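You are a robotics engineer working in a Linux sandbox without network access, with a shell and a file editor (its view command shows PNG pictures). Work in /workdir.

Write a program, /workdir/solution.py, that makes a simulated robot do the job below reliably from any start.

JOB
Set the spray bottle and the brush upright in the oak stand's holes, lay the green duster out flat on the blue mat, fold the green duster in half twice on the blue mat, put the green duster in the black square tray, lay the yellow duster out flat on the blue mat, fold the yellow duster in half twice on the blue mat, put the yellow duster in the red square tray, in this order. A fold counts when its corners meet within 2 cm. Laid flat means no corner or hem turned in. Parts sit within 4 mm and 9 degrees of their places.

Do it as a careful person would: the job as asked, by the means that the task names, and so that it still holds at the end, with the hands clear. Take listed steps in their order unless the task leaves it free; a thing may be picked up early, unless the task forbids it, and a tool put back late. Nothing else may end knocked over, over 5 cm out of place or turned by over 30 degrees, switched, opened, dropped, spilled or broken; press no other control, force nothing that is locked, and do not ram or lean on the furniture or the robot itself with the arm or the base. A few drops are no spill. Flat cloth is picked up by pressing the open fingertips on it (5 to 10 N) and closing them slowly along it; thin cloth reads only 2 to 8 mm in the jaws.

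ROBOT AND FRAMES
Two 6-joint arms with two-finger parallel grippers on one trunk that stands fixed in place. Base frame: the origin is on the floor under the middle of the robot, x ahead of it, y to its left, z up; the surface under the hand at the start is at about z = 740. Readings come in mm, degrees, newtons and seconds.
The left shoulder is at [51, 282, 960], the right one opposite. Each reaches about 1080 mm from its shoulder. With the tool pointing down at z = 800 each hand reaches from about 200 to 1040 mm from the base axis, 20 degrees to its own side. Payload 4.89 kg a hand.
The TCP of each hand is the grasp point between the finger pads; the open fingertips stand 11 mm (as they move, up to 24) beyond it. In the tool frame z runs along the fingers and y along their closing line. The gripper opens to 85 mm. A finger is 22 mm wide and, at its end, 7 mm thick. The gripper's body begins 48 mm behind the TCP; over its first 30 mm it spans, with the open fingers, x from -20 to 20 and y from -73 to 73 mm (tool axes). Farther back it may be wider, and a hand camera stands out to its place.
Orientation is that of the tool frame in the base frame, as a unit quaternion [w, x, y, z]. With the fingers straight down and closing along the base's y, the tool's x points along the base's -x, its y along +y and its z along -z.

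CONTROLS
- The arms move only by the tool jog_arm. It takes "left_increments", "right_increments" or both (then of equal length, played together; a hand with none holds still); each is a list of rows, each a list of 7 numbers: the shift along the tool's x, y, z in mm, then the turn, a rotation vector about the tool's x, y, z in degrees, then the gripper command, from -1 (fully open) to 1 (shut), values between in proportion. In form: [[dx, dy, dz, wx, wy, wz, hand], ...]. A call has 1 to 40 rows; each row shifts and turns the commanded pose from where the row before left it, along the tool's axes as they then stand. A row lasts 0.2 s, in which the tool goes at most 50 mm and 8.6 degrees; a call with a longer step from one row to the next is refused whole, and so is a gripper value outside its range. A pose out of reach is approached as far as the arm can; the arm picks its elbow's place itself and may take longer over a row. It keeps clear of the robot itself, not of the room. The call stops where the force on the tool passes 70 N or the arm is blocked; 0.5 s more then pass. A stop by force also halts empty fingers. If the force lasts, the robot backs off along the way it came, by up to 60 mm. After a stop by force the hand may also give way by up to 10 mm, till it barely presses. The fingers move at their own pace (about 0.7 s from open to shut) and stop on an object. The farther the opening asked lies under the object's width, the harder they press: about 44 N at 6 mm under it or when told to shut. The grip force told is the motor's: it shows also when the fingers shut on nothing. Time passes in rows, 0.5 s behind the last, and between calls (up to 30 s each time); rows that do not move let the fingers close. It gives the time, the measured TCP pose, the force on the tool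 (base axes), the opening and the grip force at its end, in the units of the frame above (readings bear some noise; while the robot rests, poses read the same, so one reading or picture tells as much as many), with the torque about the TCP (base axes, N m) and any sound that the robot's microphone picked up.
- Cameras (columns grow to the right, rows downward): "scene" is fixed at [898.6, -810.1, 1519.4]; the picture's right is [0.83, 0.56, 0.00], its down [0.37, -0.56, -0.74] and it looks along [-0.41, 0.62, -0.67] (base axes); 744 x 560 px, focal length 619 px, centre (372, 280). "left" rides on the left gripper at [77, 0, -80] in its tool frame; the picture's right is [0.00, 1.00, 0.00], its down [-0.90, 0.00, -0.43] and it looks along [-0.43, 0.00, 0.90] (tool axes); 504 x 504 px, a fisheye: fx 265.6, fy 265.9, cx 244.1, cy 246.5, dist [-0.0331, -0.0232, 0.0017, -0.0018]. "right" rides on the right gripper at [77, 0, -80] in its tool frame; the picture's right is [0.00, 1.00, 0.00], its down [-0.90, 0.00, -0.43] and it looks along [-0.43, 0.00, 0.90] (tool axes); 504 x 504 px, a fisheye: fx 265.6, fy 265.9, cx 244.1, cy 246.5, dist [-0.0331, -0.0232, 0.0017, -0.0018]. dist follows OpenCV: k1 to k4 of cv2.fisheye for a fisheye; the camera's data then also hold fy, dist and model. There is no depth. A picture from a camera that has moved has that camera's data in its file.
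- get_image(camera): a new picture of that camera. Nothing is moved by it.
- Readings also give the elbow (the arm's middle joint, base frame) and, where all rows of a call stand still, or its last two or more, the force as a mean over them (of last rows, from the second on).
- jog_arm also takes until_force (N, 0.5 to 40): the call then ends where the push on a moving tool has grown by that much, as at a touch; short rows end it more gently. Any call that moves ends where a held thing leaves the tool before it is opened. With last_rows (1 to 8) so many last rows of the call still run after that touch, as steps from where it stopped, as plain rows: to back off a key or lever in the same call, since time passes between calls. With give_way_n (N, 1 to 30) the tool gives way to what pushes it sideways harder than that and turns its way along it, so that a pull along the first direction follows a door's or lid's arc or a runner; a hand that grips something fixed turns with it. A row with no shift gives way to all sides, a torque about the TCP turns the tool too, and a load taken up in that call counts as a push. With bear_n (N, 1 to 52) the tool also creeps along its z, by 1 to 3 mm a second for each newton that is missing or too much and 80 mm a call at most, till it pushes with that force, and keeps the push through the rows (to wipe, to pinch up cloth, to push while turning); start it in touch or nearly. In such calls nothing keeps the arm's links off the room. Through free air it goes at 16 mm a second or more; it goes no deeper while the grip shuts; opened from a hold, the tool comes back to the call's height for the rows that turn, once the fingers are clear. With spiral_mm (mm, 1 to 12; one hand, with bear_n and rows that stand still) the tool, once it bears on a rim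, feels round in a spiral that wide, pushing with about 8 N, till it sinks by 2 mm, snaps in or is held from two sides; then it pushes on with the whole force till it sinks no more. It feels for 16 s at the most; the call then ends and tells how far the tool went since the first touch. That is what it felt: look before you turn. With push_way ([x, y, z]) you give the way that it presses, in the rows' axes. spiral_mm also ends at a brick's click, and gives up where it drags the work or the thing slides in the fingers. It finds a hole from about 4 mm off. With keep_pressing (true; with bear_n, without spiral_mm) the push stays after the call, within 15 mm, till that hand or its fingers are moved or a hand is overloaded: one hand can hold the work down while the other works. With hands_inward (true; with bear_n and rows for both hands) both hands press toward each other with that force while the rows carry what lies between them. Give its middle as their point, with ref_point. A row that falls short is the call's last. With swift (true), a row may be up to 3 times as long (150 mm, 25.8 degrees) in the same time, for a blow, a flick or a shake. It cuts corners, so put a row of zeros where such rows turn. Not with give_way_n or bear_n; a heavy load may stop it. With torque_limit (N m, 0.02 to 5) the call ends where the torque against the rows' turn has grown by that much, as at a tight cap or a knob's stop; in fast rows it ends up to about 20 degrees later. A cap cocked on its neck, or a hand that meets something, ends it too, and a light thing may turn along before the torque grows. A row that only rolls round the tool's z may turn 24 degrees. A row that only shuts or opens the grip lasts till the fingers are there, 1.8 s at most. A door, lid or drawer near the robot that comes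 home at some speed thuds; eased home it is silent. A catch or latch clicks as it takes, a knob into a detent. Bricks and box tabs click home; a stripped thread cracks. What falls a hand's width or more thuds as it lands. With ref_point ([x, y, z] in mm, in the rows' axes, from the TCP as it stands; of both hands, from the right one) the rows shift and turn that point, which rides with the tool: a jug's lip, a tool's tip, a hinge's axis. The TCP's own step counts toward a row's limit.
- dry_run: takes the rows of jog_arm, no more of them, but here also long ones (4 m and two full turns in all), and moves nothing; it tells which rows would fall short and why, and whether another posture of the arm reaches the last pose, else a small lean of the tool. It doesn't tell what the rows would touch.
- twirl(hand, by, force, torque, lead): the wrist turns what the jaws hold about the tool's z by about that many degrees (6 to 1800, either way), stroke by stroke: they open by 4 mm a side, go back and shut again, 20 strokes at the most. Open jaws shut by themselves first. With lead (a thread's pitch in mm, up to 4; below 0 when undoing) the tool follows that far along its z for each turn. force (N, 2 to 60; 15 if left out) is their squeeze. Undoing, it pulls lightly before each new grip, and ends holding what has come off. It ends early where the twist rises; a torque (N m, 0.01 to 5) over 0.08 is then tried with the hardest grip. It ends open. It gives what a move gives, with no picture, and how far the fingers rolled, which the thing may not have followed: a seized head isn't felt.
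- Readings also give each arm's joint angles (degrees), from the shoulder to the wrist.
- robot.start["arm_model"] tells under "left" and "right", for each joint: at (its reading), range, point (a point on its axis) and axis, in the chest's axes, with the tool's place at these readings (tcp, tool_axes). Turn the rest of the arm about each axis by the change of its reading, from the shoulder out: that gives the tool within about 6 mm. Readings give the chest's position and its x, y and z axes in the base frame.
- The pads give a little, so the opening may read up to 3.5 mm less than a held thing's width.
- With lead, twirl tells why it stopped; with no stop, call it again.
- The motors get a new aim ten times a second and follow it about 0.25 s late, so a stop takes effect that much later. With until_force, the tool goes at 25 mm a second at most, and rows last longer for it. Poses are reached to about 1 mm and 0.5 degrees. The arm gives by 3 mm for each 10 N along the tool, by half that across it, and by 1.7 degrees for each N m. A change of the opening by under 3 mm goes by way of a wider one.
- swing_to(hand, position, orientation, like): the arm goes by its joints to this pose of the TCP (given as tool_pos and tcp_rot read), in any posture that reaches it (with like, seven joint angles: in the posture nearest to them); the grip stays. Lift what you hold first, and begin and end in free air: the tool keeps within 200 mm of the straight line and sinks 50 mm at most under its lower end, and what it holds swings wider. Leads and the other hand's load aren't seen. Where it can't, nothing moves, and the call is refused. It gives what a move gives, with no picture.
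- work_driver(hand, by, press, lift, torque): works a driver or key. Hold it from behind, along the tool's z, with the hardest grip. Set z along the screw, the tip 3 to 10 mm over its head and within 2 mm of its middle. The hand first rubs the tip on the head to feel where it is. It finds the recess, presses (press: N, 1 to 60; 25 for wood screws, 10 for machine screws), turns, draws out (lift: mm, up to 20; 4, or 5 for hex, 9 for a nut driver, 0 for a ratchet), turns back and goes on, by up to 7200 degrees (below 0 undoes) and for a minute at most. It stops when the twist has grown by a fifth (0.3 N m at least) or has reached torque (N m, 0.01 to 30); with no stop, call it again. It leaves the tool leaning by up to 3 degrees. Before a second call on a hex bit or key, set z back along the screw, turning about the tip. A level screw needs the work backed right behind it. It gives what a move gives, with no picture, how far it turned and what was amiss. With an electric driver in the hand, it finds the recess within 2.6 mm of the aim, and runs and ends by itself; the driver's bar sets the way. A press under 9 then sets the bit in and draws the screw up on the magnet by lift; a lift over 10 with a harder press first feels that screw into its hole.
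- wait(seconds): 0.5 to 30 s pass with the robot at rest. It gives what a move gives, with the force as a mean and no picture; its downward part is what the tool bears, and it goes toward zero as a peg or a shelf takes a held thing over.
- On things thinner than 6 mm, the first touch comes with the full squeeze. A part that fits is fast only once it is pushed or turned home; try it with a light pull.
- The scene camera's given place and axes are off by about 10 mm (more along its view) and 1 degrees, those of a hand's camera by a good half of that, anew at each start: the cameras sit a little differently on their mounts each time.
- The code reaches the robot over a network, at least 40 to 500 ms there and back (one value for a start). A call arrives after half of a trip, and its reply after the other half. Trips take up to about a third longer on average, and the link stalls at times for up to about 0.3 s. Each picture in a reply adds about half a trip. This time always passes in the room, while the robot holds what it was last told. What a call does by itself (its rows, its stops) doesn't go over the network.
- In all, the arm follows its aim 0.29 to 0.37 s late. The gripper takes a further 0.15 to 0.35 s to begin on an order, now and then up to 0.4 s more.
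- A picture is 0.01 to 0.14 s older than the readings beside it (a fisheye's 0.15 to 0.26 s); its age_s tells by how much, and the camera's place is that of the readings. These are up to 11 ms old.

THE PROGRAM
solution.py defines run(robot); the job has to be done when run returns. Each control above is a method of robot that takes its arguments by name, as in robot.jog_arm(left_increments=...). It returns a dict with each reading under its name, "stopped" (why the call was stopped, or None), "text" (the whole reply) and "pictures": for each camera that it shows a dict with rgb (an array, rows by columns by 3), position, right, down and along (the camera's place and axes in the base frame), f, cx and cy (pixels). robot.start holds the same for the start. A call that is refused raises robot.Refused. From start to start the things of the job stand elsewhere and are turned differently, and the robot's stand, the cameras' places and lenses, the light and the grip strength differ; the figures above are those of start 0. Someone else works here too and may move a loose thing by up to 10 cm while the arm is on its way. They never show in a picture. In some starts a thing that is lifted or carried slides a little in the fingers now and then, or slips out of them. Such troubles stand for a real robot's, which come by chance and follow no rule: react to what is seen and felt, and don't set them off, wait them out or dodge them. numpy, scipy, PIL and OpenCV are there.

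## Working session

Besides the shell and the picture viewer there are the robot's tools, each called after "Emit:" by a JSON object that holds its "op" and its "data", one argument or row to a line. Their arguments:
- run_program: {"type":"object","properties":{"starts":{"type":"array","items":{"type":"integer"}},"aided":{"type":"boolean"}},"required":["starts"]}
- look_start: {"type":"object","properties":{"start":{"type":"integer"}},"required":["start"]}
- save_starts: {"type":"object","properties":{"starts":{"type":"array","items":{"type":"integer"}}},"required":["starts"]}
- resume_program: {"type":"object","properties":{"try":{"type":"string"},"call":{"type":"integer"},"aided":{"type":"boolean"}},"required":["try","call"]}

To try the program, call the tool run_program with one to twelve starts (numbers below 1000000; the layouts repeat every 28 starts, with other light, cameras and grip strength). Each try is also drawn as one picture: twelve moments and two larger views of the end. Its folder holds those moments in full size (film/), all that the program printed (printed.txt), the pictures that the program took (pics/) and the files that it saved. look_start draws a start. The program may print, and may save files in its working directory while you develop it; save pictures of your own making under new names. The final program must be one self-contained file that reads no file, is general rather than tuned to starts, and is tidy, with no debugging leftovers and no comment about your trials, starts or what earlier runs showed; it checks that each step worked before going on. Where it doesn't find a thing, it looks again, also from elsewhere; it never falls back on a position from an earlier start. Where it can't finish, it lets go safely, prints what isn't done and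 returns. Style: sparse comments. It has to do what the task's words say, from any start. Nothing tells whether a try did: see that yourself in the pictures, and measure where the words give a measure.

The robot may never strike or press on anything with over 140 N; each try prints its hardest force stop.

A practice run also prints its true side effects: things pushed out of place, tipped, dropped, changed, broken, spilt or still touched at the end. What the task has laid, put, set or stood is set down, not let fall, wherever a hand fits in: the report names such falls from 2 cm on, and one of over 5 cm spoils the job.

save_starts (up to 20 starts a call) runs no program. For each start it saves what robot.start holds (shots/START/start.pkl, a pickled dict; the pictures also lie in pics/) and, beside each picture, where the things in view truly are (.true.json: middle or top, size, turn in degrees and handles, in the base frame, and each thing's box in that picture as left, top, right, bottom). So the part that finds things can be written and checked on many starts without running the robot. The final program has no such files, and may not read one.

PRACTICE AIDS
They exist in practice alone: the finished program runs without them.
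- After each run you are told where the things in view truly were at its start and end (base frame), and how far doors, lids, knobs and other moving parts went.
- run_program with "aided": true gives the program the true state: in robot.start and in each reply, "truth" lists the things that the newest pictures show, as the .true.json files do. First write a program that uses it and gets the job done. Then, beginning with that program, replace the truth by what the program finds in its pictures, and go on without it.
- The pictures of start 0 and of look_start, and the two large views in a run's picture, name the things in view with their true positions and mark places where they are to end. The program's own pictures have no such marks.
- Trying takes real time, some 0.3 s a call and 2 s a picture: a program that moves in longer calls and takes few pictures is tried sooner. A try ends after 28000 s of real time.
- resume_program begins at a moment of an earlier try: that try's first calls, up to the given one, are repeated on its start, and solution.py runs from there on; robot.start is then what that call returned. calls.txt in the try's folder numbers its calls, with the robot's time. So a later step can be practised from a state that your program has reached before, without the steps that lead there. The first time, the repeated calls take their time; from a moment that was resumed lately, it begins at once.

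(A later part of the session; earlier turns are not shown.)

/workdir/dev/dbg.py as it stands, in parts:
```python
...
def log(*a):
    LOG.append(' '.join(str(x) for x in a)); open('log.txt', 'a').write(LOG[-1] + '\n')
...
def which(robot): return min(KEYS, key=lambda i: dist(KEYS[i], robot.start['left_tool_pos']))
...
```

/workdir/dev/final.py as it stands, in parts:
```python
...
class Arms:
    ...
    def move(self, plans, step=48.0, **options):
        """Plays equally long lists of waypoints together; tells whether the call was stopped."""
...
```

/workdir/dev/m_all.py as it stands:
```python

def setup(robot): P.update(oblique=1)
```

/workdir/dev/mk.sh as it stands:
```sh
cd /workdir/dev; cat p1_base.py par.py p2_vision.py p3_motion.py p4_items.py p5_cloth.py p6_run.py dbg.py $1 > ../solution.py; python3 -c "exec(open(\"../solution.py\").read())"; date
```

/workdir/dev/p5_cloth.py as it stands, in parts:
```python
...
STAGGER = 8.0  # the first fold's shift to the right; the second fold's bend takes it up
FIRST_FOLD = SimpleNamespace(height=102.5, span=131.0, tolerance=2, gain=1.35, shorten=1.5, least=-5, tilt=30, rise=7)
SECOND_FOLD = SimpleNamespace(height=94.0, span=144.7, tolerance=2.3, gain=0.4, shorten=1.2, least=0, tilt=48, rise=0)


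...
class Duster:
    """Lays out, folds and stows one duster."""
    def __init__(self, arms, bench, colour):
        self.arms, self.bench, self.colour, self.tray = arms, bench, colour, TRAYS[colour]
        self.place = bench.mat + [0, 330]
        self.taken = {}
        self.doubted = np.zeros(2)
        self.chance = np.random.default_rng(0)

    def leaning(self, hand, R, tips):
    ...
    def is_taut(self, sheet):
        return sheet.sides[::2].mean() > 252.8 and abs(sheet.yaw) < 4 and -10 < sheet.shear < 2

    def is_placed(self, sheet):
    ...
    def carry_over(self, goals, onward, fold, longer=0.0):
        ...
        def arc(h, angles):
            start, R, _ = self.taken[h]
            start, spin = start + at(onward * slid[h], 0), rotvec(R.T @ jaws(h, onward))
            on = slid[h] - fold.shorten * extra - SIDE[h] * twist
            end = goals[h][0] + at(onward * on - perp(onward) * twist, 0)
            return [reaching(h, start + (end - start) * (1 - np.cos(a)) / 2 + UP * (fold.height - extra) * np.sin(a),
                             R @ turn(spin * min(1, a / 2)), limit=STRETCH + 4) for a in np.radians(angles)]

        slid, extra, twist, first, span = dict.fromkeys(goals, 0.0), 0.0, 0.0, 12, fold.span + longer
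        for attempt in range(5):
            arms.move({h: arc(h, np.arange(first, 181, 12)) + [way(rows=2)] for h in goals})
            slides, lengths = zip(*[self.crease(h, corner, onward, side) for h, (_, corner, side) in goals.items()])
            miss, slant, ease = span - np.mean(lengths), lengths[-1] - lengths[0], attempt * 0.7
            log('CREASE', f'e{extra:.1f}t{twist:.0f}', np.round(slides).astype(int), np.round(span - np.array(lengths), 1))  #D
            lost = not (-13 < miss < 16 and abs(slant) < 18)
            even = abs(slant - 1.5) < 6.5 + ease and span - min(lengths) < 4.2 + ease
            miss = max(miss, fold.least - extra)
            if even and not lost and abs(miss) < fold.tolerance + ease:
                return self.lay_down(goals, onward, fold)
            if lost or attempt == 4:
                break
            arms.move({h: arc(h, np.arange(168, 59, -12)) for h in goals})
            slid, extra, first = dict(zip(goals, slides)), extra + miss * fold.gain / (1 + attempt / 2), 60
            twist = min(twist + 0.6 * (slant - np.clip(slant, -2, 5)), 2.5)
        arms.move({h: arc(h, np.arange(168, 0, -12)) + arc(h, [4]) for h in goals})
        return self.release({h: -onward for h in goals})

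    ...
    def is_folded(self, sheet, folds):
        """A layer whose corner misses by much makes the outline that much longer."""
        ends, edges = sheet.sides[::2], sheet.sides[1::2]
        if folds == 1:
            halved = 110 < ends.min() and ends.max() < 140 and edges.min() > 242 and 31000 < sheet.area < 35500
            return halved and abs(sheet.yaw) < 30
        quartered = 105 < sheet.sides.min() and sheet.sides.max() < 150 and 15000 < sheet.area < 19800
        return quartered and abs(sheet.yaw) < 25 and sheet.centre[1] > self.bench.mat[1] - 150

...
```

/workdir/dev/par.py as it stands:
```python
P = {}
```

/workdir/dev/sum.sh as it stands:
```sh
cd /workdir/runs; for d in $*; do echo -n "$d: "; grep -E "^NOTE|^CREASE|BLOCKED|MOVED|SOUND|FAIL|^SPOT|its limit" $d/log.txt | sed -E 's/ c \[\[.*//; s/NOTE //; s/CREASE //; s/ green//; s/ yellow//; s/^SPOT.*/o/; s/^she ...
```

```bash
cd /workdir/dev; python3 sig.py '05[5-9]*' '06*'; sh sum.sh '061*'; grep -n "class Sheet" -A75 p2_vision.py; cat dbg.py
```

```text
92
sheets0 250.4(55-116y) 250.4(61-150y) 251.2(55-123y) 251.9(56-111y) .. 252.5 256.0 257.2 .. 258(61-159y) 258.1(60-6y) 259(60-1y) 260(61-139g) 260(61-141g)
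sheets1 246.9(61-150y) 247.1(61-139y) 248(55-119y) 248.5(56-104y) .. 251.0 256.1 260.0 .. 261.1(61-159g) 261.1(61-163g) 261.5(55-115g) 261.8(58-103g) 262(56-104g)
sheets2 252.8(58-112y) 253.3(61-148y) 253.6(56-104y) 253.6(58-47y) .. 254.1 256.6 259.0 .. 259.5(58-109g) 259.6(56-111g) 260(56-104g) 261.1(61-139g) 261.5(56-113g)
sheetarea 645.79(61-150y) 647.36(55-119y) 647.89(55-122y) 648.61(55-121y) .. 650.29 659.24 663.98 .. 664.56(60-1y) 664.66(55-115g) 665.12(60-6y) 666.05(61-139g) 666.53(61-141g)
sheetblunt 14(55-121g) 14(60-2g) 15(56-104g) 15(56-116g) .. 16.0 18.0 19.0 .. 20(55-113g) 20(60-3y) 20(61-141g) 21(56-113y) 21(60-22y)
sheetshear -9(56-113y) -8(61-150y) -8(61-162y) -7(55-117y) .. -6.0 -3.0 -1.0 .. 2(58-109y) 2(60-6y) 3(56-116y) 3(60-1y) 3(61-141y)
first1max -3.8(58-103g) -3.1(61-139g) -2(61-141y) -1(58-102g) .. 0.0 2.8 8.0 .. 9.5(58-112y) 11.1(58-103y) 11.4(58-131y) 13(56-106y) 15(61-150y)
first1min -8.1(60-1y) -6.1(60-13g) -5.2(56-120y) -4.6(58-103g) .. -3.1 -0.8 5.0 .. 6(61-139y) 6(61-163y) 8.5(58-102y) 9.5(55-115y) 12(56-106y)
e1 -5.7(58-103g) -4.7(61-139g) -4.2(60-1y) -2.7(58-102g) .. 0.0 0.0 7.4 .. 10.1(61-139y) 11.8(55-115y) 11.8(58-102y) 13(61-150y) 16.9(56-106y)
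tw -5(61-150y) -1(55-114y) -1(58-112y) -1(61-139y) .. 0.0 0.0 2.0 .. 2(60-2g) 2(60-6y) 2(61-153g) 2(61-162g) 7(56-120y)
lastL -2.6(61-150y) -2.1(56-100g) -2(58-102y) -2(61-141y) .. -0.5 1.5 3.4 .. 4(60-13g) 4.1(58-103y) 4.1(60-1y) 4.2(55-116y) 5.4(55-120y)
lastR -5.8(61-137g) -5.1(58-103y) -5.1(60-1y) -4.8(61-153g) .. -3.5 -0.9 1.8 .. 2.5(55-121y) 2.9(55-114y) 2.9(56-111g) 3.3(56-100y) 3.5(55-119y)
fold1z0 129(55-118y) 129.5(61-162y) 130(55-116y) 130.1(58-105y) .. 130.6 132.0 134.7 .. 136(58-102y) 136(61-139g) 136(61-163y) 136.8(61-139y) 140.1(61-150y)
fold1s3 252.5(56-111g) 252.7(61-150y) 253.6(55-114y) 254(60-6y) .. 255.4 258.6 265.0 .. 267(55-121g) 267(56-104g) 267(60-3g) 267(61-163g) 268(61-159g)
fold1area 325.49(55-121y) 325.79(55-122y) 326.67(61-156y) 326.87(56-111g) .. 328.37 330.86 336.6 .. 339.68(56-120y) 339.96(58-103g) 340.29(60-1y) 342(61-139g) 343.32(61-150y)
fold1blunt 17(58-102y) 18(55-115y) 18(56-111g) 18(58-102g) .. 18.0 22.0 26.0 .. 28(56-111y) 28(58-109y) 28(61-137g) 28(61-163g) 36(61-150y)
fold1shear -4(60-1g) 2(56-111g) 3(61-150y) 5(60-6y) .. 7.0 9.0 11.0 .. 11(61-150g) 12(55-112g) 12(55-113y) 12(56-116y) 12(60-12g)
hem2 -3(55-116y) -3(55-120y) -3(55-121y) -3(56-104g) .. -2.9 -2.0 0.0 .. 0.3(60-13y) 1(56-123y) 1(60-24y) 1(61-156y) 2(56-111g)
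first2 -5.2(61-137g) -2.6(61-150g) -2.3(60-22g) -1.5(55-115g) .. -1.0 3.3 8.7 .. 9.2(55-117y) 10.1(60-13g) 10.3(61-153y) 11.5(60-13y) 12(56-111g)
last2 -5.2(61-137g) -3.4(58-105y) -3(56-120g) -2.9(55-115y) .. -2.3 0.5 2.7 .. 2.9(58-126y) 2.9(58-131g) 3(55-122g) 3.1(61-148y) 3.4(56-113g)
e2 0(55-112y) 0(55-113g) 0(55-113y) 0(55-114g) .. 0.0 1.3 3.7 .. 5.1(58-131y) 5.3(56-113g) 5.3(61-156y) 6.4(56-111g) 6.9(60-13y)
fold2s1 123.5(60-1g) 124.1(61-163y) 125.5(61-137g) 126.6(60-12y) .. 128.5 132.8 136.7 .. 137.9(61-148g) 138(58-105g) 138.6(55-122g) 139.5(55-119g) 140.1(55-120y)
fold2s3 122.5(61-150y) 123.3(56-113g) 123.5(55-113g) 123.5(58-102y) .. 127.0 130.0 133.0 .. 133.6(61-148y) 134.3(58-109y) 134.5(58-131g) 134.8(61-141y) 136(60-6y)
fold2z0 131.1(60-1g) 131.1(60-6y) 132(58-103y) 133(55-115y) .. 134.0 136.2 138.0 .. 140.3(55-113g) 141.1(61-150y) 141.2(58-109y) 142.4(58-102y) 145.9(61-139g)
fold2z1 134(61-156y) 134(61-163y) 135.3(60-13y) 136(55-119y) .. 137.0 140.4 144.3 .. 145.9(60-2g) 146(61-150g) 146(61-153g) 146.3(60-6y) 147.6(55-120y)
fold2area 166.98(60-1g) 167.14(61-163y) 167.33(58-126g) 167.45(61-137g) .. 168.68 172.25 174.7 .. 175.73(61-153g) 176.66(60-2g) 176.76(58-103g) 177.4(60-1y) 178.03(61-139g)
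fold2blunt 19(55-115g) 19(55-117g) 19(55-123g) 19(61-141g) .. 20.0 21.0 28.0 .. 30(56-116y) 30(56-120y) 30(61-139g) 31(60-1y) 31(61-141y)
061_start137: o;o;o;o;s;s;e0.0t0 [-11  -4] [ 5. -1.];e2.7t1 [-8 -4] [ 2.5 -5.8];fold1;e0.0t0 [-1] [-5.2];fold2;pushed;stow;s;MOVED;s;s;s;s;e0.0t0 [-5 -4] [ 2.  -2.4];fold1;e0.0t0 [-1] [7.1];e2.9t0 [-1] [2.1];fold2;pushed;stow;
061_start139: o;o;o;o;s;s;s;e0.0t0 [-4 -3] [-3.1 -3.9];e-4.7t0 [-9 -2] [ 3.4 -3.8];fold1;e0.0t0 [-11] [0.6];fold2;pushed;stow;s;s;s;e0.0t0 [-7 -5] [6.  8.9];e10.1t-1 [-4 -4] [-1.1  0.1];fold1;e0.0t0 [-4] [0.];fold2;pushed;stow;
061_start141: o;o;o;o;s;s;s;s;s;s;e0.0t0 [ 0 -3] [ 6. -1.];e3.4t1 [ 1 -3] [ 1.  -1.5];fold1;e0.0t0 [-2] [3.6];e1.5t0 [-1] [1.9];fold2;pushed;stow;s;s;s;s;s;s;e0.0t0 [-12  -3] [-2. -2.];fold1;e0.0t0 [-3] [-0.5];fold2;pushed;stow;
061_start148: o;o;o;o;s;s;e0.0t0 [-4 -3] [ 3.  -0.6];fold1;e0.0t0 [2] [1.4];fold2;pushed;stow;s;s;s;s;s;e0.0t0 [-6 -4] [ 2.8 -0.5];fold1;e0.0t0 [0] [3.7];e1.5t0 [0] [5.2];e2.9t0 [0] [4.];e3.7t0 [0] [3.1];fold2;pushed;stow;
061_start150: o;o;BLOCKED stopped in row 4 (right hand): the held thing left the tool; the commanded pose is now the measured one;o;o;o;o;s;MOVED;s;s;s;e0.0t0 [-10  -3] [ 1.4 -0.9];fold1;e0.0t0 [-2] [-2.6];fold2;pushed;stow;s;s;s;e0.0t0 [-3 -8] [ 4.3 15. ];e13.0t-5 [-3 -7] [-2.6  0.5];fold1;e0.0t0 [6] [0.5];fold2;pushed;stow;
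061_start153: o;o;o;o;s;s;e0.0t0 [-11  -4] [ 5. -3.];e1.3t2 [-4 -3] [ 0.9 -4.8];fold1;e0.0t0 [-5] [4.7];e1.9t0 [-4] [2.];fold2;pushed;stow;s;s;s;s;s;e0.0t0 [-5 -1] [ 2.  -2.5];fold1;e0.0t0 [-4] [10.3];e4.1t0 [-3] [-1.1];fold2;pushed;stow;
061_start156: o;o;o;o;s;s;e0.0t0 [-9 -3] [ 2.  -0.9];fold1;e0.0t0 [-3] [0.5];fold2;pushed;stow;s;s;s;e0.0t0 [-1 -3] [2. 1.];fold1;e0.0t0 [0] [8.8];e3.5t0 [0] [6.7];e5.3t0 [0] [2.7];fold2;pushed;stow;
061_start159: o;o;o;o;s;s;e0.0t0 [-3 -3] [ 2.2 -1. ];fold1;e0.0t0 [0] [4.4];e1.8t0 [0] [1.4];fold2;pushed;stow;s;MOVED;s;s;s;s;e0.0t0 [-4 -3] [ 3.  -1.4];fold1;e0.0t0 [-2] [7.3];e2.9t0 [-2] [-0.8];fold2;pushed;stow;
061_start162: o;o;o;o;s;s;e0.0t0 [-11  -4] [6. 0.];e4.0t1 [-4 -3] [-0.1 -7.9];e0.4t2 [-4 -4] [-0.  0.];fold1;e0.0t0 [-2] [2.7];e1.1t0 [-1] [-0.2];fold2;pushed;stow;s;s;s;e0.0t0 [-1 -3] [1.  2.1];fold1;e0.0t0 [-1] [5.3];e2.1t0 [-1] [-2.8];fold2;pushed;stow;
061_start163: o;o;o;o;s;s;e0.0t0 [-3 -3] [ 3.6 -0.5];fold1;e0.0t0 [-6] [1.6];fold2;pushed;stow;s;s;s;e0.0t0 [-3 -5] [6.  7.8];e9.3t0 [-2 -2] [-1.  2.];fold1;e0.0t0 [-5] [2.6];e1.0t0 [-4] [-0.4];fold2;pushed;stow;
294:class Sheet:
295-    """A duster's outline; its corners run near right, far right, far left, near left."""
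296-
297-    def __init__(self, rim, whole):
298-        self.rim, self.whole = rim, whole
299-        m = cv2.moments(np.float32(rim))
300-        self.area, self.centre = m["m00"], np.array([m["m10"], m["m01"]]) / m["m00"]
301-        middle, size, yaw = cv2.minAreaRect(np.float32(rim))
302-        self.middle = np.array(middle)
303-        self.size = np.array(size if abs(wrap(yaw, 180)) <= 45 else size[::-1])
304-        self.yaw = wrap(yaw, 90)
305-        flat = local(rim, self.middle, self.yaw)
306-        diagonals = np.array([[-1, -1], [1, -1], [1, 1], [-1, 1]])
307-        scores = flat @ diagonals.T
308-        self.corners = np.array([rim[s > s.max() - 0.8].mean(0) for s in scores.T])
309-        self.near = [rim[s > s.max() - 1.5].mean(0) for s in (flat @ [-2.5, -1], flat @ [-2.5, 1])]
310-        self.sides = np.linalg.norm(np.roll(self.corners, -1, 0) - self.corners, axis=1)
311-        a, b, c, d = self.corners
312-        self.shear = (b + c - a - d) @ unit(d - a + c - b) / 2
313-        quad = np.float32(self.corners)
314-        self.dent = max(cv2.pointPolygonTest(quad, tuple(map(float, p)), True) for p in rim[::4])
315-        self.blunt = max(np.ptp(flat[s > s.max() - 11] @ unit(perp(d))) for s, d in zip(scores.T, diagonals))
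316-
317-    def hem(self, near, inward):
318-        """Where a finger coming that way meets the outline near a point."""
319-        d = self.rim - near
320-        met = (d @ inward)[(abs(d @ perp(inward)) < 10) & (abs(d @ inward) < 45)]
321-        return near + inward * (np.median(met) if len(met) else 0), inward
322-
323-    def inward(self, p):
324-        return unit(self.rim[np.linalg.norm(self.rim - p, axis=1) < 40].mean(0) - p)
325-
326-    def polygon(self):
327-        """The corners of the outline's hull, anticlockwise."""
328-        return cv2.approxPolyDP(cv2.convexHull(np.float32(self.rim)), 7, True)[:, 0].astype(float)
329-
330-    def has_left(self, view, colour, p, z):
331-        """Tells whether a close view shows the outline round a point somewhere else."""
332-        chart = Chart(view, p, 50, z)
333-        known = cv2.fillPoly(np.zeros(chart.seen.shape, np.uint8), [np.int32(self.rim - chart.origin)], 1)
334-        return cv2.erode(np.uint8((known != tidy(chart.mask(colour), 2, 2)) & chart.seen), disc(8)).sum() > 60
335-
336-
337-def find_sheet(view, colour, near, reach, z):
338-    chart = Chart(view, near, reach, z)
339-    mask = tidy(chart.mask(colour), 2, 2)
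340-    found = outlines(mask)
341-    if not found or cv2.contourArea(found[0]) < 4000:
342-        return None
343-    seen = cv2.erode(np.uint8(chart.seen), disc(2), borderValue=0)
344-    return Sheet(chart.place(found[0]), bool(seen[found[0][:, 1], found[0][:, 0]].all()))
345-
346-

# ---- development hooks
import pickle, json, sys
np.set_printoptions(precision=1, suppress=True, linewidth=200)
LOG = []; TRUTH = {}
def log(*a):
    LOG.append(' '.join(str(x) for x in a)); open('log.txt', 'a').write(LOG[-1] + '\n')
class Spy:
    def __init__(s, r): s.r = r; s.start = r.start; s.Refused = r.Refused; s.n = 0; s.note(r.start)
    def note(s, r):
        tr = r.get('truth')
        if tr:
            for t in (tr['things'] if isinstance(tr, dict) else tr): TRUTH[t['name']] = t
    def where(s):
        f = sys._getframe(2); o = []
        while f and len(o) < 4 and f.f_code.co_name != 'run':
            if f.f_code.co_name not in ('move', 'moved', 'go', 'look', 'looked', '<genexpr>'): o.append(f'{f.f_code.co_name}:{f.f_lineno}')
            f = f.f_back
        return '<'.join(o)
    def jog_arm(s, **k):
        s.n += 1; r = s.r.jog_arm(**k); o = {a: b for a, b in k.items() if 'increments' not in a}
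        log(f'#{s.n} t={r["t"]}', s.where(), o or '', *[f'| {h[0]} {r[h+"_tool_pos"]} F{r[h+"_ft_force"]} w{r[h+"_grip_width"]}' for h in HANDS if h + '_increments' in k], (r['stopped'] or '')[:90],
            ' ~ ' + r['text'][:300].replace('\n', ' / ') if 'spiral_mm' in k else '', *['SOUND ' + l for l in r['text'].split('\n') if 'sound' in l.lower() or 'heard' in l.lower()])
        return r
    def wait(s, **k):
        s.n += 1; return s.r.wait(**k)
    def get_image(s, camera):
        s.n += 1; r = s.r.get_image(camera=camera); s.note(r); log(f"#{s.n} PIC", camera, s.where()); return r
_look = Arms.look
def looked(self, hand):
    v = _look(self, hand)
    pic = {k: x for k, x in v.pic.items() if k != 'rgb'}
    pickle.dump(dict(pic=pic, mount=self.mount[hand], tint=self.tint[hand], pose=self.pose(hand), w=self.width(hand), truth=dict(TRUTH), hand=hand, where=self.robot.where()), open(f'v{self.robot.n:03d}.pkl', 'wb'))
    return v
Arms.look = looked
def tr(n):
    t = TRUTH.get(n)
    return t and {k: t[k] for k in ('centre', 'top', 'yaw', 'tilt', 'foot_top_z', 'corners', 'top_z') if k in t}

_move = Arms.move
def moved(self, plans, step=48.0, **o):
    last = {}
    for h, ws in plans.items():
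        p = self.aim[h][0]
        for w in ws: p = p if w[0] is None else np.asarray(w[0], float)
        last[h] = p
    r = _move(self, plans, step, **o)
    if not o: open('err.txt', 'a').write(''.join(f'{self.robot.n} {h[0]} {self.pose(h)[0] - last[h]} {rotvec(self.pose(h)[1] @ self.aim[h][1].T)}\n' for h in plans))
    return r
Arms.move = moved

def note(tag, colour, s=None):
    t = TRUTH.get(colour + ' duster', {})
    log('NOTE', tag, colour, *([] if s is None else ['c', s.corners.round().astype(int).tolist(), 'sides', s.sides, 'size', s.size, 'area', int(s.area), 'dent %.1f blunt %.0f shear %.0f' % (s.dent, s.blunt, s.shear)]), t.get('top_z'))
def peek(arms, hand, xy, yaw, tag, z=755, back=105, high=95):
    """oblique close-up of xy, the camera looking along yaw"""
    lens = at(xy - toward(yaw) * back, z + high + 45)
    arms.rise([hand], 870)
    v = arms.look_from(hand, lens, yaw, 0, 85); log('PEEK', tag, arms.robot.n, xy, yaw)

KEYS = {0: [498, 258, 1070], 1: [687, 356, 1018], 2: [520, 210, 1025], 3: [602, 321, 1046], 4: [530, 182, 1063], 5: [543, 139, 1068], 6: [684, 311, 1006], 7: [608, 314, 1041], 8: [527, 190, 1035], 9: [531, 179, 1083], 10: [614, 211, 1086], 11: [610, 207, 1018], 12: [613, 237, 1084], 13: [536, 166, 1078], 14: [526, 193, 1077], 15: [588, 254, 1006], 16: [703, 371, 1052], 17: [550, 238, 1028], 18: [520, 210, 1075], 19: [596, 175, 993], 20: [572, 211, 1006], 21: [650, 272, 1075], 22: [574, 274, 1075], 23: [536, 163, 996], 24: [504, 246, 1064], 25: [625, 281, 1020], 26: [582, 212, 1088], 27: [654, 349, 1090]}
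def which(robot): return min(KEYS, key=lambda i: dist(KEYS[i], robot.start['left_tool_pos']))
def both(arms, c):
    arms.park('right')
    for h, k in zip(HANDS, (3, 0)): arms.look_from('left', at(c[k] + [3, -8], 940), 0, 0, 85); log('SHOT out2', h)

SHOTS = []
def shot(arms, hands, tag):
    if SHOTS:
        for h in hands: arms.look(h); log('SHOT', tag, h, arms.width(h))

def above(arms, xy, tag, yaw=0, obl=1):
    arms.rise(['right'], 870); arms.look_from('right', at(xy, 900), 0, 0, 85)
    log('TOP', tag, json.dumps([np.round(xy).tolist()]))
    if 'mat' in tag:
        arms.look_from('right', at(xy + [-75, 8], 850), 0, 55, 85); arms.look_from('right', at(xy + [-75, 8], 781), 0, 55, 85); log('LOW', tag, json.dumps([np.round(xy).tolist()]))
        arms.go('right', arms.aim['right'][0] + UP * 80)
    elif obl and P.get('oblique') == 1:
      for a in (35,):
        d = toward(yaw + a)
        arms.look_from('right', at(xy - d * 105, 868), yaw + a, 10, 85); log('OBL', tag, json.dumps([np.round(xy).tolist()]))

DROPS = {}
def trouble(seating, hold, poses):
    """practice: let the item go on purpose at a given distance from its hole, or tipped over the table"""
    name = [n for n in ITEMS if ITEMS[n] is hold.item][0]
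    if not DROPS.get(name): return False
    kind, val = DROPS[name].pop(0); arms = seating.arms
    if kind == 'off':
        p, R = poses[-1]; k = max(i for i, q in enumerate(poses) if dist(q[0][:2], p[:2]) > val or i == 0)
        seating.carry(hold, poses[:k + 1] + [poses[-1]])
        side = toward(seating.stand[1] + 90); side = side * np.sign(side @ (poses[k][0] - p)[:2] + 1e-6)
        arms.move({'right': [way(p + at(side * val, 0), R, rows=3), way(rows=2)]})
    else:
        p, R = poses[0]; arms.move({'right': [way(p, R, rows=3), way(p - UP * 12, lean(R, toward(val), 24), rows=3), way(rows=2)]})
    try: arms.move({'right': [way(width=85), way(rows=3)]})
    except Blocked as e: log('x', e)
    arms.rise(['right'], 905); log('DROPPED', name, kind, val)
    return True
```

```bash
cd /workdir/dev; cp p5_cloth.py old8_p5.py; python3 - <<'X'
s=open('p5_cloth.py').read()
def rep(a,b):
    global s
    assert s.count(a)==1,a
    s=s.replace(a,b)
rep('''FIRST_FOLD = SimpleNamespace(height=102.5, span=131.0, tolerance=2, gain=1.35, shorten=1.5, least=-5, tilt=30, rise=7)
SECOND_FOLD = SimpleNamespace(height=94.0, span=144.7, tolerance=2.3, gain=0.4, shorten=1.2, least=0, tilt=48, rise=0)
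''','''FIRST_FOLD = SimpleNamespace(height=102.5, span=131.0, tolerance=2.0, curable=(-13.0, 12.5),
                             gain=1.35, shorten=1.5, least=-5, tilt=30, rise=7)
SECOND_FOLD = SimpleNamespace(height=94.0, span=144.7, tolerance=2.3, curable=(-3.3, 16.0),
                              gain=0.4, shorten=1.2, least=0, tilt=48, rise=0)
''')
rep('''        self.doubted = np.zeros(2)
''','''        self.doubted = np.zeros(2)
        self.slack = 0.0  # grows with each fold that is taken back
''')
rep('''            lost = not (-13 < miss < 16 and abs(slant) < 18)
''','''            beyond = max(fold.curable[0] - miss - extra, span - min(lengths) - fold.curable[1], -7 - slant)
            lost = beyond > self.slack or not (-13 < miss < 16 and abs(slant) < 18)
''')
rep('''        arms.move({h: arc(h, np.arange(168, 0, -12)) + arc(h, [4]) for h in goals})
''','''        self.slack += 0.7
        arms.move({h: arc(h, np.arange(168, 0, -12)) + arc(h, [4]) for h in goals})
''')
rep('''        return sheet.sides[::2].mean() > 252.8 and abs(sheet.yaw) < 4 and -10 < sheet.shear < 2
''','''        stretched = sheet.sides[::2].mean() > 252.8 and sheet.sides[1] > 249.5
        return stretched and abs(sheet.yaw) < 4 and -10 < sheet.shear < 2
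''')
rep('''            return halved and abs(sheet.yaw) < 30
''','''            return halved and sheet.size[0] < 139 and sheet.blunt < 33 and abs(sheet.yaw) < 30
''')
open('p5_cloth.py','w').write(s)
X
grep -E "^NOTE" ../runs/061_start150/log.txt | cut -c1-220; grep -E "^NOTE" ../runs/061_start137/log.txt | cut -c1-220;  ls m_*.py; sh mk.sh m_all.py
```

```text
NOTE sheet green c [[568, 234], [759, 233], [752, 489], [561, 483]] sides [190.8 255.9 191.1 249.1] size [197.8 287.2] area 48936 dent 13.1 blunt 30 shear -3 None
NOTE sheet green c [[568, 234], [759, 233], [753, 489], [561, 483]] sides [191.2 256.3 191.6 249.1] size [197.7 287.2] area 49134 dent 12.3 blunt 30 shear -2 None
NOTE sheet green c [[711, -125], [962, -98], [930, 156], [679, 128]] sides [252.5 256.  251.8 255. ] size [259.9 266.4] area 65283 dent 6.2 blunt 21 shear -4 None
NOTE sheet green c [[598, -91], [854, -96], [859, 164], [602, 168]] sides [256.5 259.5 257.  259. ] size [265.3 266.3] area 66346 dent 7.5 blunt 18 shear -0 None
NOTE fold1 green c [[607, -103], [727, -93], [732, 172], [608, 162]] sides [120.4 264.6 124.4 265. ] size [132.  279.4] area 33177 dent 6.5 blunt 26 shear 11 None
NOTE fold2 green c [[593, -98], [719, -111], [721, 27], [592, 33]] sides [126.7 137.5 129.7 131. ] size [135. 146.] area 17284 dent 4.3 blunt 21 shear -9 None
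NOTE pushed green c [[511, -94], [634, -110], [635, 26], [508, 28]] sides [124. 136. 127. 122.] size [132. 142.] area 16712 dent 3.8 blunt 23 shear -10 None
NOTE stow green c [[573, -285], [716, -297], [724, -165], [596, -157]] sides [143.2 131.9 128.2 129.6] size [147.3 140.3] area 18485 dent 2.9 blunt 25 shear 6 None
NOTE sheet yellow c [[879, 274], [1039, 284], [1009, 534], [834, 518]] sides [160.3 252.3 175.9 248.6] size [178.  298.4] area 45674 dent 3.2 blunt 46 shear -13 None
NOTE sheet yellow c [[600, 211], [849, 237], [822, 483], [570, 455]] sides [250.  248.  253.6 245.9] size [259.5 255.4] area 62810 dent 6.8 blunt 18 shear -2 None
NOTE sheet yellow c [[614, -105], [864, -91], [849, 155], [594, 150]] sides [250.4 246.9 255.6 255.8] size [266.8 263.6] area 64579 dent 9.2 blunt 19 shear -8 None
NOTE fold1 yellow c [[625, -105], [749, -98], [724, 169], [600, 146]] sides [124.7 267.7 126.3 252.7] size [140.1 278.8] area 34332 dent 7.0 blunt 36 shear 3 None
NOTE fold2 yellow c [[617, -97], [748, -101], [740, 31], [601, 25]] sides [131.1 131.7 139.1 122.5] size [141.1 139.3] area 17247 dent 4.2 blunt 20 shear -11 None
NOTE pushed yellow c [[517, -94], [651, -101], [645, 30], [506, 24]] sides [134.2 131.6 139.7 118.5] size [141.9 139.2] area 17369 dent 3.7 blunt 21 shear -9 None
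NOTE stow yellow c [[816, -364], [940, -324], [899, -195], [783, -236]] sides [130.3 135.8 122.9 132.9] size [137.2 142.3] area 17658 dent 2.1 blunt 29 shear 6 None
NOTE sheet green c [[421, 206], [614, 194], [625, 448], [434, 456]] sides [192.9 254.2 191.2 249.8] size [198.3 285.2] area 49035 dent 13.7 blunt 30 shear -1 None
NOTE sheet green c [[470, -120], [725, -125], [732, 131], [476, 140]] sides [255.  256.1 256.2 260.1] size [264.  265.2] area 65844 dent 6.6 blunt 16 shear -1 None
NOTE fold1 green c [[481, -122], [602, -121], [605, 146], [484, 137]] sides [121.3 267.5 121.3 259.8] size [132.8 276.3] area 33432 dent 5.1 blunt 28 shear 6 None
NOTE fold2 green c [[475, -111], [605, -113], [601, 12], [472, 22]] sides [130.  125.5 129.4 133.5] size [134. 138.] area 16745 dent 4.9 blunt 21 shear -9 None
NOTE pushed green c [[369, -113], [496, -114], [485, 14], [361, 12]] sides [127.  128.5 123.2 125.2] size [129.  138.8] area 16347 dent 2.8 blunt 23 shear -8 None
NOTE stow green c [[449, -398], [580, -381], [571, -253], [432, -265]] sides [131.5 128.3 139.8 134.1] size [144.4 138.3] area 18388 dent 2.9 blunt 23 shear 0 None
NOTE sheet yellow c [[747, 199], [895, 192], [910, 444], [733, 459]] sides [148.6 252.4 177.6 260.8] size [178.3 297.6] area 45824 dent 4.7 blunt 45 shear -10 None
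NOTE sheet yellow c [[749, 196], [896, 193], [910, 445], [733, 460]] sides [147.  252.9 177.6 265. ] size [178. 297.] area 45871 dent 6.3 blunt 40 shear -9 None
NOTE sheet yellow c [[528, -166], [710, -126], [728, 129], [476, 87]] sides [185.7 256.2 256.1 257.9] size [270.  262.7] area 58019 dent 5.7 blunt 17 shear 26 None
NOTE sheet yellow c [[456, -119], [713, -122], [723, 131], [467, 140]] sides [256.5 253.7 256.2 259.2] size [260.5 268.7] area 65379 dent 6.0 blunt 16 shear 4 None
NOTE sheet yellow c [[472, -122], [728, -120], [722, 134], [466, 135]] sides [256.  254.1 256.  257.1] size [264.8 268.2] area 65568 dent 7.5 blunt 18 shear -6 None
NOTE fold1 yellow c [[471, -124], [600, -120], [591, 150], [464, 132]] sides [128.5 270.1 128.3 255.6] size [130.5 273.1] area 33271 dent 4.8 blunt 19 shear 7 None
NOTE fold2 yellow c [[468, -121], [591, -136], [596, -2], [463, 8]] sides [123.9 133.6 133.4 128.6] size [135.5 141.5] area 17097 dent 2.6 blunt 28 shear -13 None
NOTE pushed yellow c [[373, -124], [495, -132], [490, 1], [358, -1]] sides [122.3 133.1 131.5 124.3] size [134.5 139.8] area 16896 dent 2.6 blunt 28 shear -13 None
NOTE stow yellow c [[696, -349], [828, -347], [834, -218], [699, -223]] sides [132.  129.1 134.6 126.5] size [141. 136.] area 17427 dent 2.1 blunt 23 shear 8 None
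m_all.py
m_cloth.py
m_dry.py
m_f1.py
m_f2.py
m_it.py
m_items.py
m_loop.py
m_p.py
m_sp.py
m_t.py
m_x.py
m_x1.py
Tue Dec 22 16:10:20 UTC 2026
```

```bash
cd /workdir/dev; cat > m_g.py <<'X'

def setup(robot):
    P.update(oblique=1)
    if which(robot) in (25, 10): return
    P.update(skip=1)
    _co = Duster.carry_over; done = set()
    def co(self, goals, onward, fold, longer=0.0):
        key = (self.colour, len(goals))
        if key not in done:
            done.add(key); log('FORCED back')
            fold = SimpleNamespace(**{**vars(fold), 'curable': (50, 60)})
        return _co(self, goals, onward, fold, longer)
    Duster.carry_over = co
X
sh mk.sh m_g.py
```

```text
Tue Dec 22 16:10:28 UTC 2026
```

Emit:
{"op": "run_program", "data": {
  "starts": [137,150,139,106]
}}

```text
start 137: the program ran to its end; ended at 856 s after 380 calls; force stops 0; side effects: none; picture: runs/062_start137/film.png
truly, at the start (base frame, mm): oak stand middle [715.0, -491.0, 756.0], turned -164.0 degrees; spray bottle middle [582.0, -486.0, 790.0], turned -8.0 degrees; dusting brush middle [474.0, -509.0, 780.0], turned -72.0 degrees; green duster middle [522.0, 326.0, 751.0]; blue mat top [635.0, -5.0, 742.0], turned -90.0 degrees; duster tray black top [512.0, -329.0, 744.0], turned -87.0 degrees; yellow duster middle [815.0, 326.0, 753.0]; duster tray red top [771.0, -291.0, 744.0], turned -94.0 degrees; square tray middle [512.0, -329.0, 750.0], turned -87.0 degrees; square tray middle [771.0, -291.0, 750.0], turned -94.0 degrees
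truly, at the end (base frame, mm): oak stand middle [715.0, -491.0, 756.0], turned -164.0 degrees; spray bottle middle [582.0, -486.0, 790.0], turned -8.0 degrees; dusting brush middle [474.0, -509.0, 780.0], turned -72.0 degrees; green duster middle [507.0, -318.0, 756.0]; blue mat top [635.0, -5.0, 742.0], turned -90.0 degrees; duster tray black top [512.0, -328.0, 744.0], turned -87.0 degrees; yellow duster middle [769.0, -280.0, 756.0]; duster tray red top [771.0, -291.0, 744.0], turned -94.0 degrees; square tray middle [512.0, -328.0, 750.0], turned -87.0 degrees

start 150: the program ran to its end; ended at 734 s after 373 calls; force stops 0; side effects: none; picture: runs/062_start150/film.png
truly, at the start (base frame, mm): oak stand middle [687.0, -433.0, 756.0], turned -69.0 degrees; spray bottle middle [936.0, -482.0, 790.0], turned -53.0 degrees; dusting brush middle [867.0, -495.0, 780.0], turned 107.0 degrees; green duster middle [659.0, 361.0, 751.0]; blue mat top [785.0, 45.0, 742.0], turned -90.0 degrees; duster tray black top [654.0, -237.0, 744.0], turned -93.0 degrees; yellow duster middle [937.0, 402.0, 753.0]; duster tray red top [863.0, -284.0, 744.0], turned -78.0 degrees; square tray middle [654.0, -237.0, 750.0], turned -93.0 degrees; square tray middle [863.0, -284.0, 750.0], turned -78.0 degrees
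truly, at the end (base frame, mm): oak stand middle [687.0, -433.0, 756.0], turned -69.0 degrees; spray bottle middle [936.0, -482.0, 790.0], turned -53.0 degrees; dusting brush middle [867.0, -495.0, 780.0], turned 107.0 degrees; green duster middle [656.0, -232.0, 756.0]; blue mat top [785.0, 45.0, 742.0], turned -90.0 degrees; duster tray black top [654.0, -237.0, 744.0], turned -93.0 degrees; yellow duster middle [864.0, -282.0, 757.0]; duster tray red top [863.0, -284.0, 744.0], turned -78.0 degrees

start 139: the program ran to its end; ended at 813 s after 358 calls; force stops 0; side effects: none; picture: runs/062_start139/film.png
truly, at the start (base frame, mm): oak stand middle [846.0, -409.0, 756.0], turned -70.0 degrees; spray bottle middle [648.0, -394.0, 790.0], turned 148.0 degrees; dusting brush middle [974.0, -321.0, 780.0], turned 155.0 degrees; green duster middle [672.0, 471.0, 751.0]; blue mat top [785.0, 95.0, 742.0], turned -90.0 degrees; duster tray black top [671.0, -189.0, 744.0], turned -87.0 degrees; yellow duster middle [928.0, 435.0, 753.0]; duster tray red top [890.0, -180.0, 744.0], turned -88.0 degrees
truly, at the end (base frame, mm): oak stand middle [846.0, -409.0, 756.0], turned -70.0 degrees; spray bottle middle [648.0, -394.0, 790.0], turned 148.0 degrees; dusting brush middle [974.0, -321.0, 780.0], turned 155.0 degrees; green duster middle [673.0, -185.0, 762.0]; blue mat top [785.0, 95.0, 742.0], turned -90.0 degrees; duster tray black top [671.0, -189.0, 744.0], turned -87.0 degrees; yellow duster middle [887.0, -174.0, 757.0]; duster tray red top [890.0, -180.0, 744.0], turned -88.0 degrees

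start 106: the program ran to its end; ended at 850 s after 377 calls; force stops 0; side effects: none; picture: runs/062_start106/film.png
truly, at the start (base frame, mm): oak stand middle [839.0, -450.0, 756.0], turned -40.0 degrees; spray bottle middle [627.0, -520.0, 790.0], turned 153.0 degrees; dusting brush middle [623.0, -439.0, 780.0], turned 105.0 degrees; green duster middle [674.0, 345.0, 751.0]; blue mat top [785.0, -5.0, 742.0], turned -90.0 degrees; duster tray black top [666.0, -284.0, 744.0], turned -87.0 degrees; yellow duster middle [947.0, 345.0, 753.0]; duster tray red top [878.0, -289.0, 744.0], turned -90.0 degrees; square tray middle [666.0, -284.0, 750.0], turned -87.0 degrees; square tray middle [878.0, -289.0, 750.0], turned -90.0 degrees
truly, at the end (base frame, mm): oak stand middle [839.0, -450.0, 756.0], turned -40.0 degrees; spray bottle middle [627.0, -520.0, 790.0], turned 153.0 degrees; dusting brush middle [623.0, -439.0, 780.0], turned 105.0 degrees; green duster middle [669.0, -276.0, 757.0]; blue mat top [785.0, -5.0, 742.0], turned -90.0 degrees; duster tray black top [666.0, -284.0, 744.0], turned -87.0 degrees; yellow duster middle [875.0, -284.0, 757.0]; duster tray red top [878.0, -289.0, 744.0], turned -90.0 degrees; square tray middle [666.0, -284.0, 750.0], turned -87.0 degrees
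```

```bash
cd /workdir/dev; sh sum.sh '062*'; grep -c FORCED ../runs/062*/log.txt; for s in 137 150 139 106; do grep -E "^NOTE (fold|stow|pushed)" ../runs/062_start$s/log.txt | sed -E 's/ c \[\[.*\]\] / /' | cut -c1-200; echo; done; python3 o3.py '062*' 12
```

```text
062_start106: s;s;e0.0t0 [-8 -6] [ 4.6 -0.9];fold1;s;e0.0t0 [  0 -11] [11.4 12.5];e16.1t0 [ 1 -8] [-1.7 -4.1];e13.5t0 [ 0 -8] [ 1.3 -1.1];fold1;e0.0t0 [0] [-0.6];fold2;fold1;e0.0t0 [1] [-1.5];fold2;pushed;stow;s;s;s;e0.0t0 [-3 -4] [4.  0.3];fold1;s;s;s;e0.0t0 [-4 -5] [ 2.7 -0.3];fold1;e0.0t0 [-2] [8.];fold2;fold1;e0.0t0 [0] [6.8];e2.7t0 [0] [4.1];e3.8t0 [0] [2.1];fold2;pushed;stow;
062_start137: s;s;e0.0t0 [-6 -2] [ 2.8 -1. ];fold1;s;e0.0t0 [0 1] [ 2.8 -2.7];fold1;e0.0t0 [-3] [3.6];fold2;fold1;e0.0t0 [2] [-1.2];fold2;pushed;stow;s;MOVED;s;s;s;s;e0.0t0 [-5 -3] [ 4.6 -2.7];fold1;s;e0.0t0 [-1 -4] [ 0.6 -2.6];fold1;e0.0t0 [-2] [10.6];fold2;fold1;e0.0t0 [-2] [5.2];e2.1t0 [-2] [-0.8];fold2;pushed;stow;
062_start139: s;s;s;e0.0t0 [-13  -5] [ 6. -3.];fold1;s;e0.0t0 [-5 -2] [-0.4 -2.7];fold1;e0.0t0 [-3] [5.8];fold2;fold1;e0.0t0 [2] [1.1];fold2;pushed;stow;s;s;s;s;s;e0.0t0 [-2 -4] [ 2.9 -1.2];fold1;s;e0.0t0 [-1 -1] [-0.2 -1.9];fold1;e0.0t0 [-3] [7.5];fold2;fold1;e0.0t0 [3] [1.7];fold2;pushed;stow;
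062_start150: s;MOVED;s;s;s;e0.0t0 [-5 -2] [ 0. -1.];fold1;s;e0.0t0 [-8 -2] [ 1.  -0.9];fold1;e0.0t0 [-1] [0.6];fold2;fold1;e0.0t0 [0] [-2.4];fold2;pushed;stow;s;s;s;e0.0t0 [-2 -8] [5. 9.];fold1;s;s;s;e0.0t0 [-4 -3] [ 3. -1.];fold1;e0.0t0 [-4] [4.8];fold2;fold1;e0.0t0 [0] [1.8];fold2;pushed;stow;
../runs/062_start106/log.txt:4
../runs/062_start137/log.txt:4
../runs/062_start139/log.txt:4
../runs/062_start150/log.txt:4
NOTE fold1 green sides [248.6 252.5 248.7 256.5] size [258.5 263.1] area 63822 dent 6.4 blunt 16 shear -3 None
NOTE fold1 green sides [124.6 267.  127.2 257.3] size [130.8 274.1] area 33134 dent 4.8 blunt 26 shear 10 None
NOTE fold2 green sides [120.3 257.5 124.4 244. ] size [124.9 266.6] area 30313 dent 4.1 blunt 22 shear 13 None
NOTE fold1 green sides [124.2 264.5 129.1 254.6] size [130.8 272. ] area 32723 dent 5.0 blunt 24 shear 10 None
NOTE fold2 green sides [128.6 131.6 131.8 129. ] size [134.5 138.6] area 16815 dent 3.8 blunt 20 shear -8 None
NOTE pushed green sides [127.6 132.  128.5 119.5] size [133. 139.] area 16407 dent 3.5 blunt 21 shear -8 None
NOTE stow green sides [136.9 130.7 132.5 130. ] size [141.1 139.8] area 18119 dent 2.8 blunt 25 shear 6 None
NOTE fold1 yellow sides [252.6 250.  246.3 254.6] size [256.7 266.6] area 63516 dent 6.0 blunt 18 shear -7 None
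NOTE fold1 yellow sides [128.5 269.5 128.1 256.5] size [130.5 272.1] area 33046 dent 5.2 blunt 18 shear 7 None
NOTE fold2 yellow sides [124.5 259.5 124.5 250. ] size [125.6 263.9] area 30741 dent 4.5 blunt 18 shear 7 None
NOTE fold1 yellow sides [128.5 267.5 128.4 257. ] size [130.6 270.1] area 33000 dent 5.3 blunt 18 shear 6 None
NOTE fold2 yellow sides [129.8 128.  129.9 130. ] size [132. 141.] area 16915 dent 2.8 blunt 21 shear -11 None
NOTE pushed yellow sides [121.2 129.3 123.5 120.1] size [129.1 138.7] area 16258 dent 2.0 blunt 33 shear -12 None
NOTE stow yellow sides [130.1 126.5 131.6 127. ] size [135. 138.] area 17205 dent 2.5 blunt 25 shear 8 None

NOTE fold1 green sides [248.1 254.5 249.5 253. ] size [259.8 261.4] area 63964 dent 4.9 blunt 18 shear -2 None
NOTE fold1 green sides [121.  265.5 124.6 265. ] size [133.6 279.5] area 33262 dent 6.4 blunt 25 shear 12 None
NOTE fold2 green sides [117.1 255.5 124.6 250.5] size [127.7 270.4] area 30697 dent 5.2 blunt 22 shear 14 None
NOTE fold1 green sides [121.  264.  129.3 260.1] size [132.5 277.7] area 32972 dent 6.4 blunt 23 shear 12 None
NOTE fold2 green sides [126.9 136.7 132.8 130. ] size [137.6 140.5] area 17246 dent 5.6 blunt 21 shear -9 None
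NOTE pushed green sides [127.  135.  130.1 123. ] size [133.3 142.2] area 16898 dent 4.0 blunt 21 shear -11 None
NOTE stow green sides [140.2 132.5 133.5 123.3] size [144.8 137.3] area 18198 dent 2.4 blunt 25 shear 4 None
NOTE fold1 yellow sides [243.  249.6 247.  250.7] size [257.7 262.9] area 62909 dent 6.6 blunt 19 shear -6 None
NOTE fold1 yellow sides [129.1 268.5 128.4 259. ] size [129.6 276.5] area 33099 dent 5.6 blunt 20 shear 10 None
NOTE fold2 yellow sides [124.2 258.5 123.5 250. ] size [124.9 267.1] area 30759 dent 5.0 blunt 18 shear 10 None
NOTE fold1 yellow sides [128.1 266.  128.2 257.5] size [129.9 273.1] area 32940 dent 5.1 blunt 19 shear 8 None
NOTE fold2 yellow sides [124.9 136.1 131.6 131. ] size [135.2 140.9] area 17149 dent 5.5 blunt 22 shear -8 None
NOTE pushed yellow sides [123.7 135.1 131.  118.6] size [134.3 140.5] area 16744 dent 3.5 blunt 23 shear -9 None
NOTE stow yellow sides [133.7 130.5 133.2 124.2] size [139.8 136.2] area 17410 dent 2.2 blunt 23 shear 8 None

NOTE fold1 green sides [255.  248.5 251.6 252.1] size [259.4 260.2] area 63333 dent 6.9 blunt 18 shear 1 None
NOTE fold1 green sides [122.  267.  130.4 259. ] size [134.  273.1] area 33642 dent 3.1 blunt 23 shear 6 None
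NOTE fold2 green sides [117.5 254.5 123.5 246. ] size [130.3 260.8] area 30924 dent 4.5 blunt 22 shear 8 None
NOTE fold1 green sides [122.5 263.  127.3 255.5] size [134.7 268.4] area 33257 dent 3.4 blunt 23 shear 6 None
NOTE fold2 green sides [130.2 128.5 130.5 125. ] size [134.1 140.1] area 17286 dent 3.4 blunt 28 shear -7 None
NOTE pushed green sides [129.1 128.2 123.  125. ] size [133.6 137.4] area 16886 dent 3.4 blunt 29 shear -6 None
NOTE stow green sides [126.7 126.5 113.5 133. ] size [133.8 143.2] area 17338 dent 1.6 blunt 37 shear -0 None
NOTE fold1 yellow sides [247.7 251.  248.8 253. ] size [257.5 265.8] area 63301 dent 7.7 blunt 19 shear -7 None
NOTE fold1 yellow sides [127.5 270.  127.  261. ] size [129.7 275.6] area 33250 dent 6.1 blunt 19 shear 8 None
NOTE fold2 yellow sides [125.1 258.  123.3 253. ] size [126.3 264.9] area 30804 dent 5.4 blunt 18 shear 8 None
NOTE fold1 yellow sides [128.5 266.  127.8 259. ] size [130.5 270.8] area 32972 dent 5.5 blunt 19 shear 7 None
NOTE fold2 yellow sides [124.9 134.6 132.7 131.5] size [135.5 140.1] area 17272 dent 4.3 blunt 21 shear -8 None
NOTE pushed yellow sides [128.  134.5 132.  117. ] size [135.8 139.4] area 16963 dent 3.8 blunt 28 shear -10 None
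NOTE stow yellow sides [135.6 130.  136.9 124. ] size [140.7 137.2] area 17806 dent 3.5 blunt 25 shear 7 None

NOTE fold1 green sides [251.7 252.6 250.2 252.2] size [259.6 263.2] area 63651 dent 6.1 blunt 18 shear -1 None
NOTE fold1 green sides [122.5 271.6 125.7 260. ] size [132.3 277. ] area 33084 dent 8.5 blunt 18 shear 9 None
NOTE fold2 green sides [119.6 258.  121.8 249.5] size [126.5 266.6] area 30503 dent 7.1 blunt 18 shear 10 None
NOTE fold1 green sides [123.  267.  125.  258.5] size [132.3 272.7] area 32666 dent 8.8 blunt 19 shear 8 None
NOTE fold2 green sides [127.7 134.5 133.3 130.5] size [136.4 142.4] area 17449 dent 2.4 blunt 21 shear -11 None
NOTE pushed green sides [125.7 134.  131.  124.3] size [134. 140.] area 17164 dent 1.9 blunt 27 shear -13 None
NOTE stow green sides [136.6 134.  128.1 133.7] size [142.7 139.9] area 18691 dent 0.8 blunt 29 shear 7 None
NOTE fold1 yellow sides [246.  246.1 247.  251.2] size [257.7 262. ] area 62392 dent 6.3 blunt 21 shear -7 None
NOTE fold1 yellow sides [129.  268.2 125.8 258.9] size [130.9 274.1] area 32950 dent 5.6 blunt 18 shear 9 None
NOTE fold2 yellow sides [127.  260.2 122.2 253.4] size [127.  267.2] area 30934 dent 6.6 blunt 16 shear 9 None
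NOTE fold1 yellow sides [129.  266.2 126.1 259.4] size [131.1 271.3] area 32903 dent 5.9 blunt 19 shear 8 None
NOTE fold2 yellow sides [126.  133.5 132.7 131.5] size [135.6 140.6] area 17252 dent 3.1 blunt 18 shear -9 None
NOTE pushed yellow sides [122.4 135.  131.  125.6] size [134.4 140.8] area 17139 dent 2.1 blunt 30 shear -12 None
NOTE stow yellow sides [135.2 130.7 134.  122.8] size [139.4 136.7] area 17720 dent 3.0 blunt 29 shear 5 None
```

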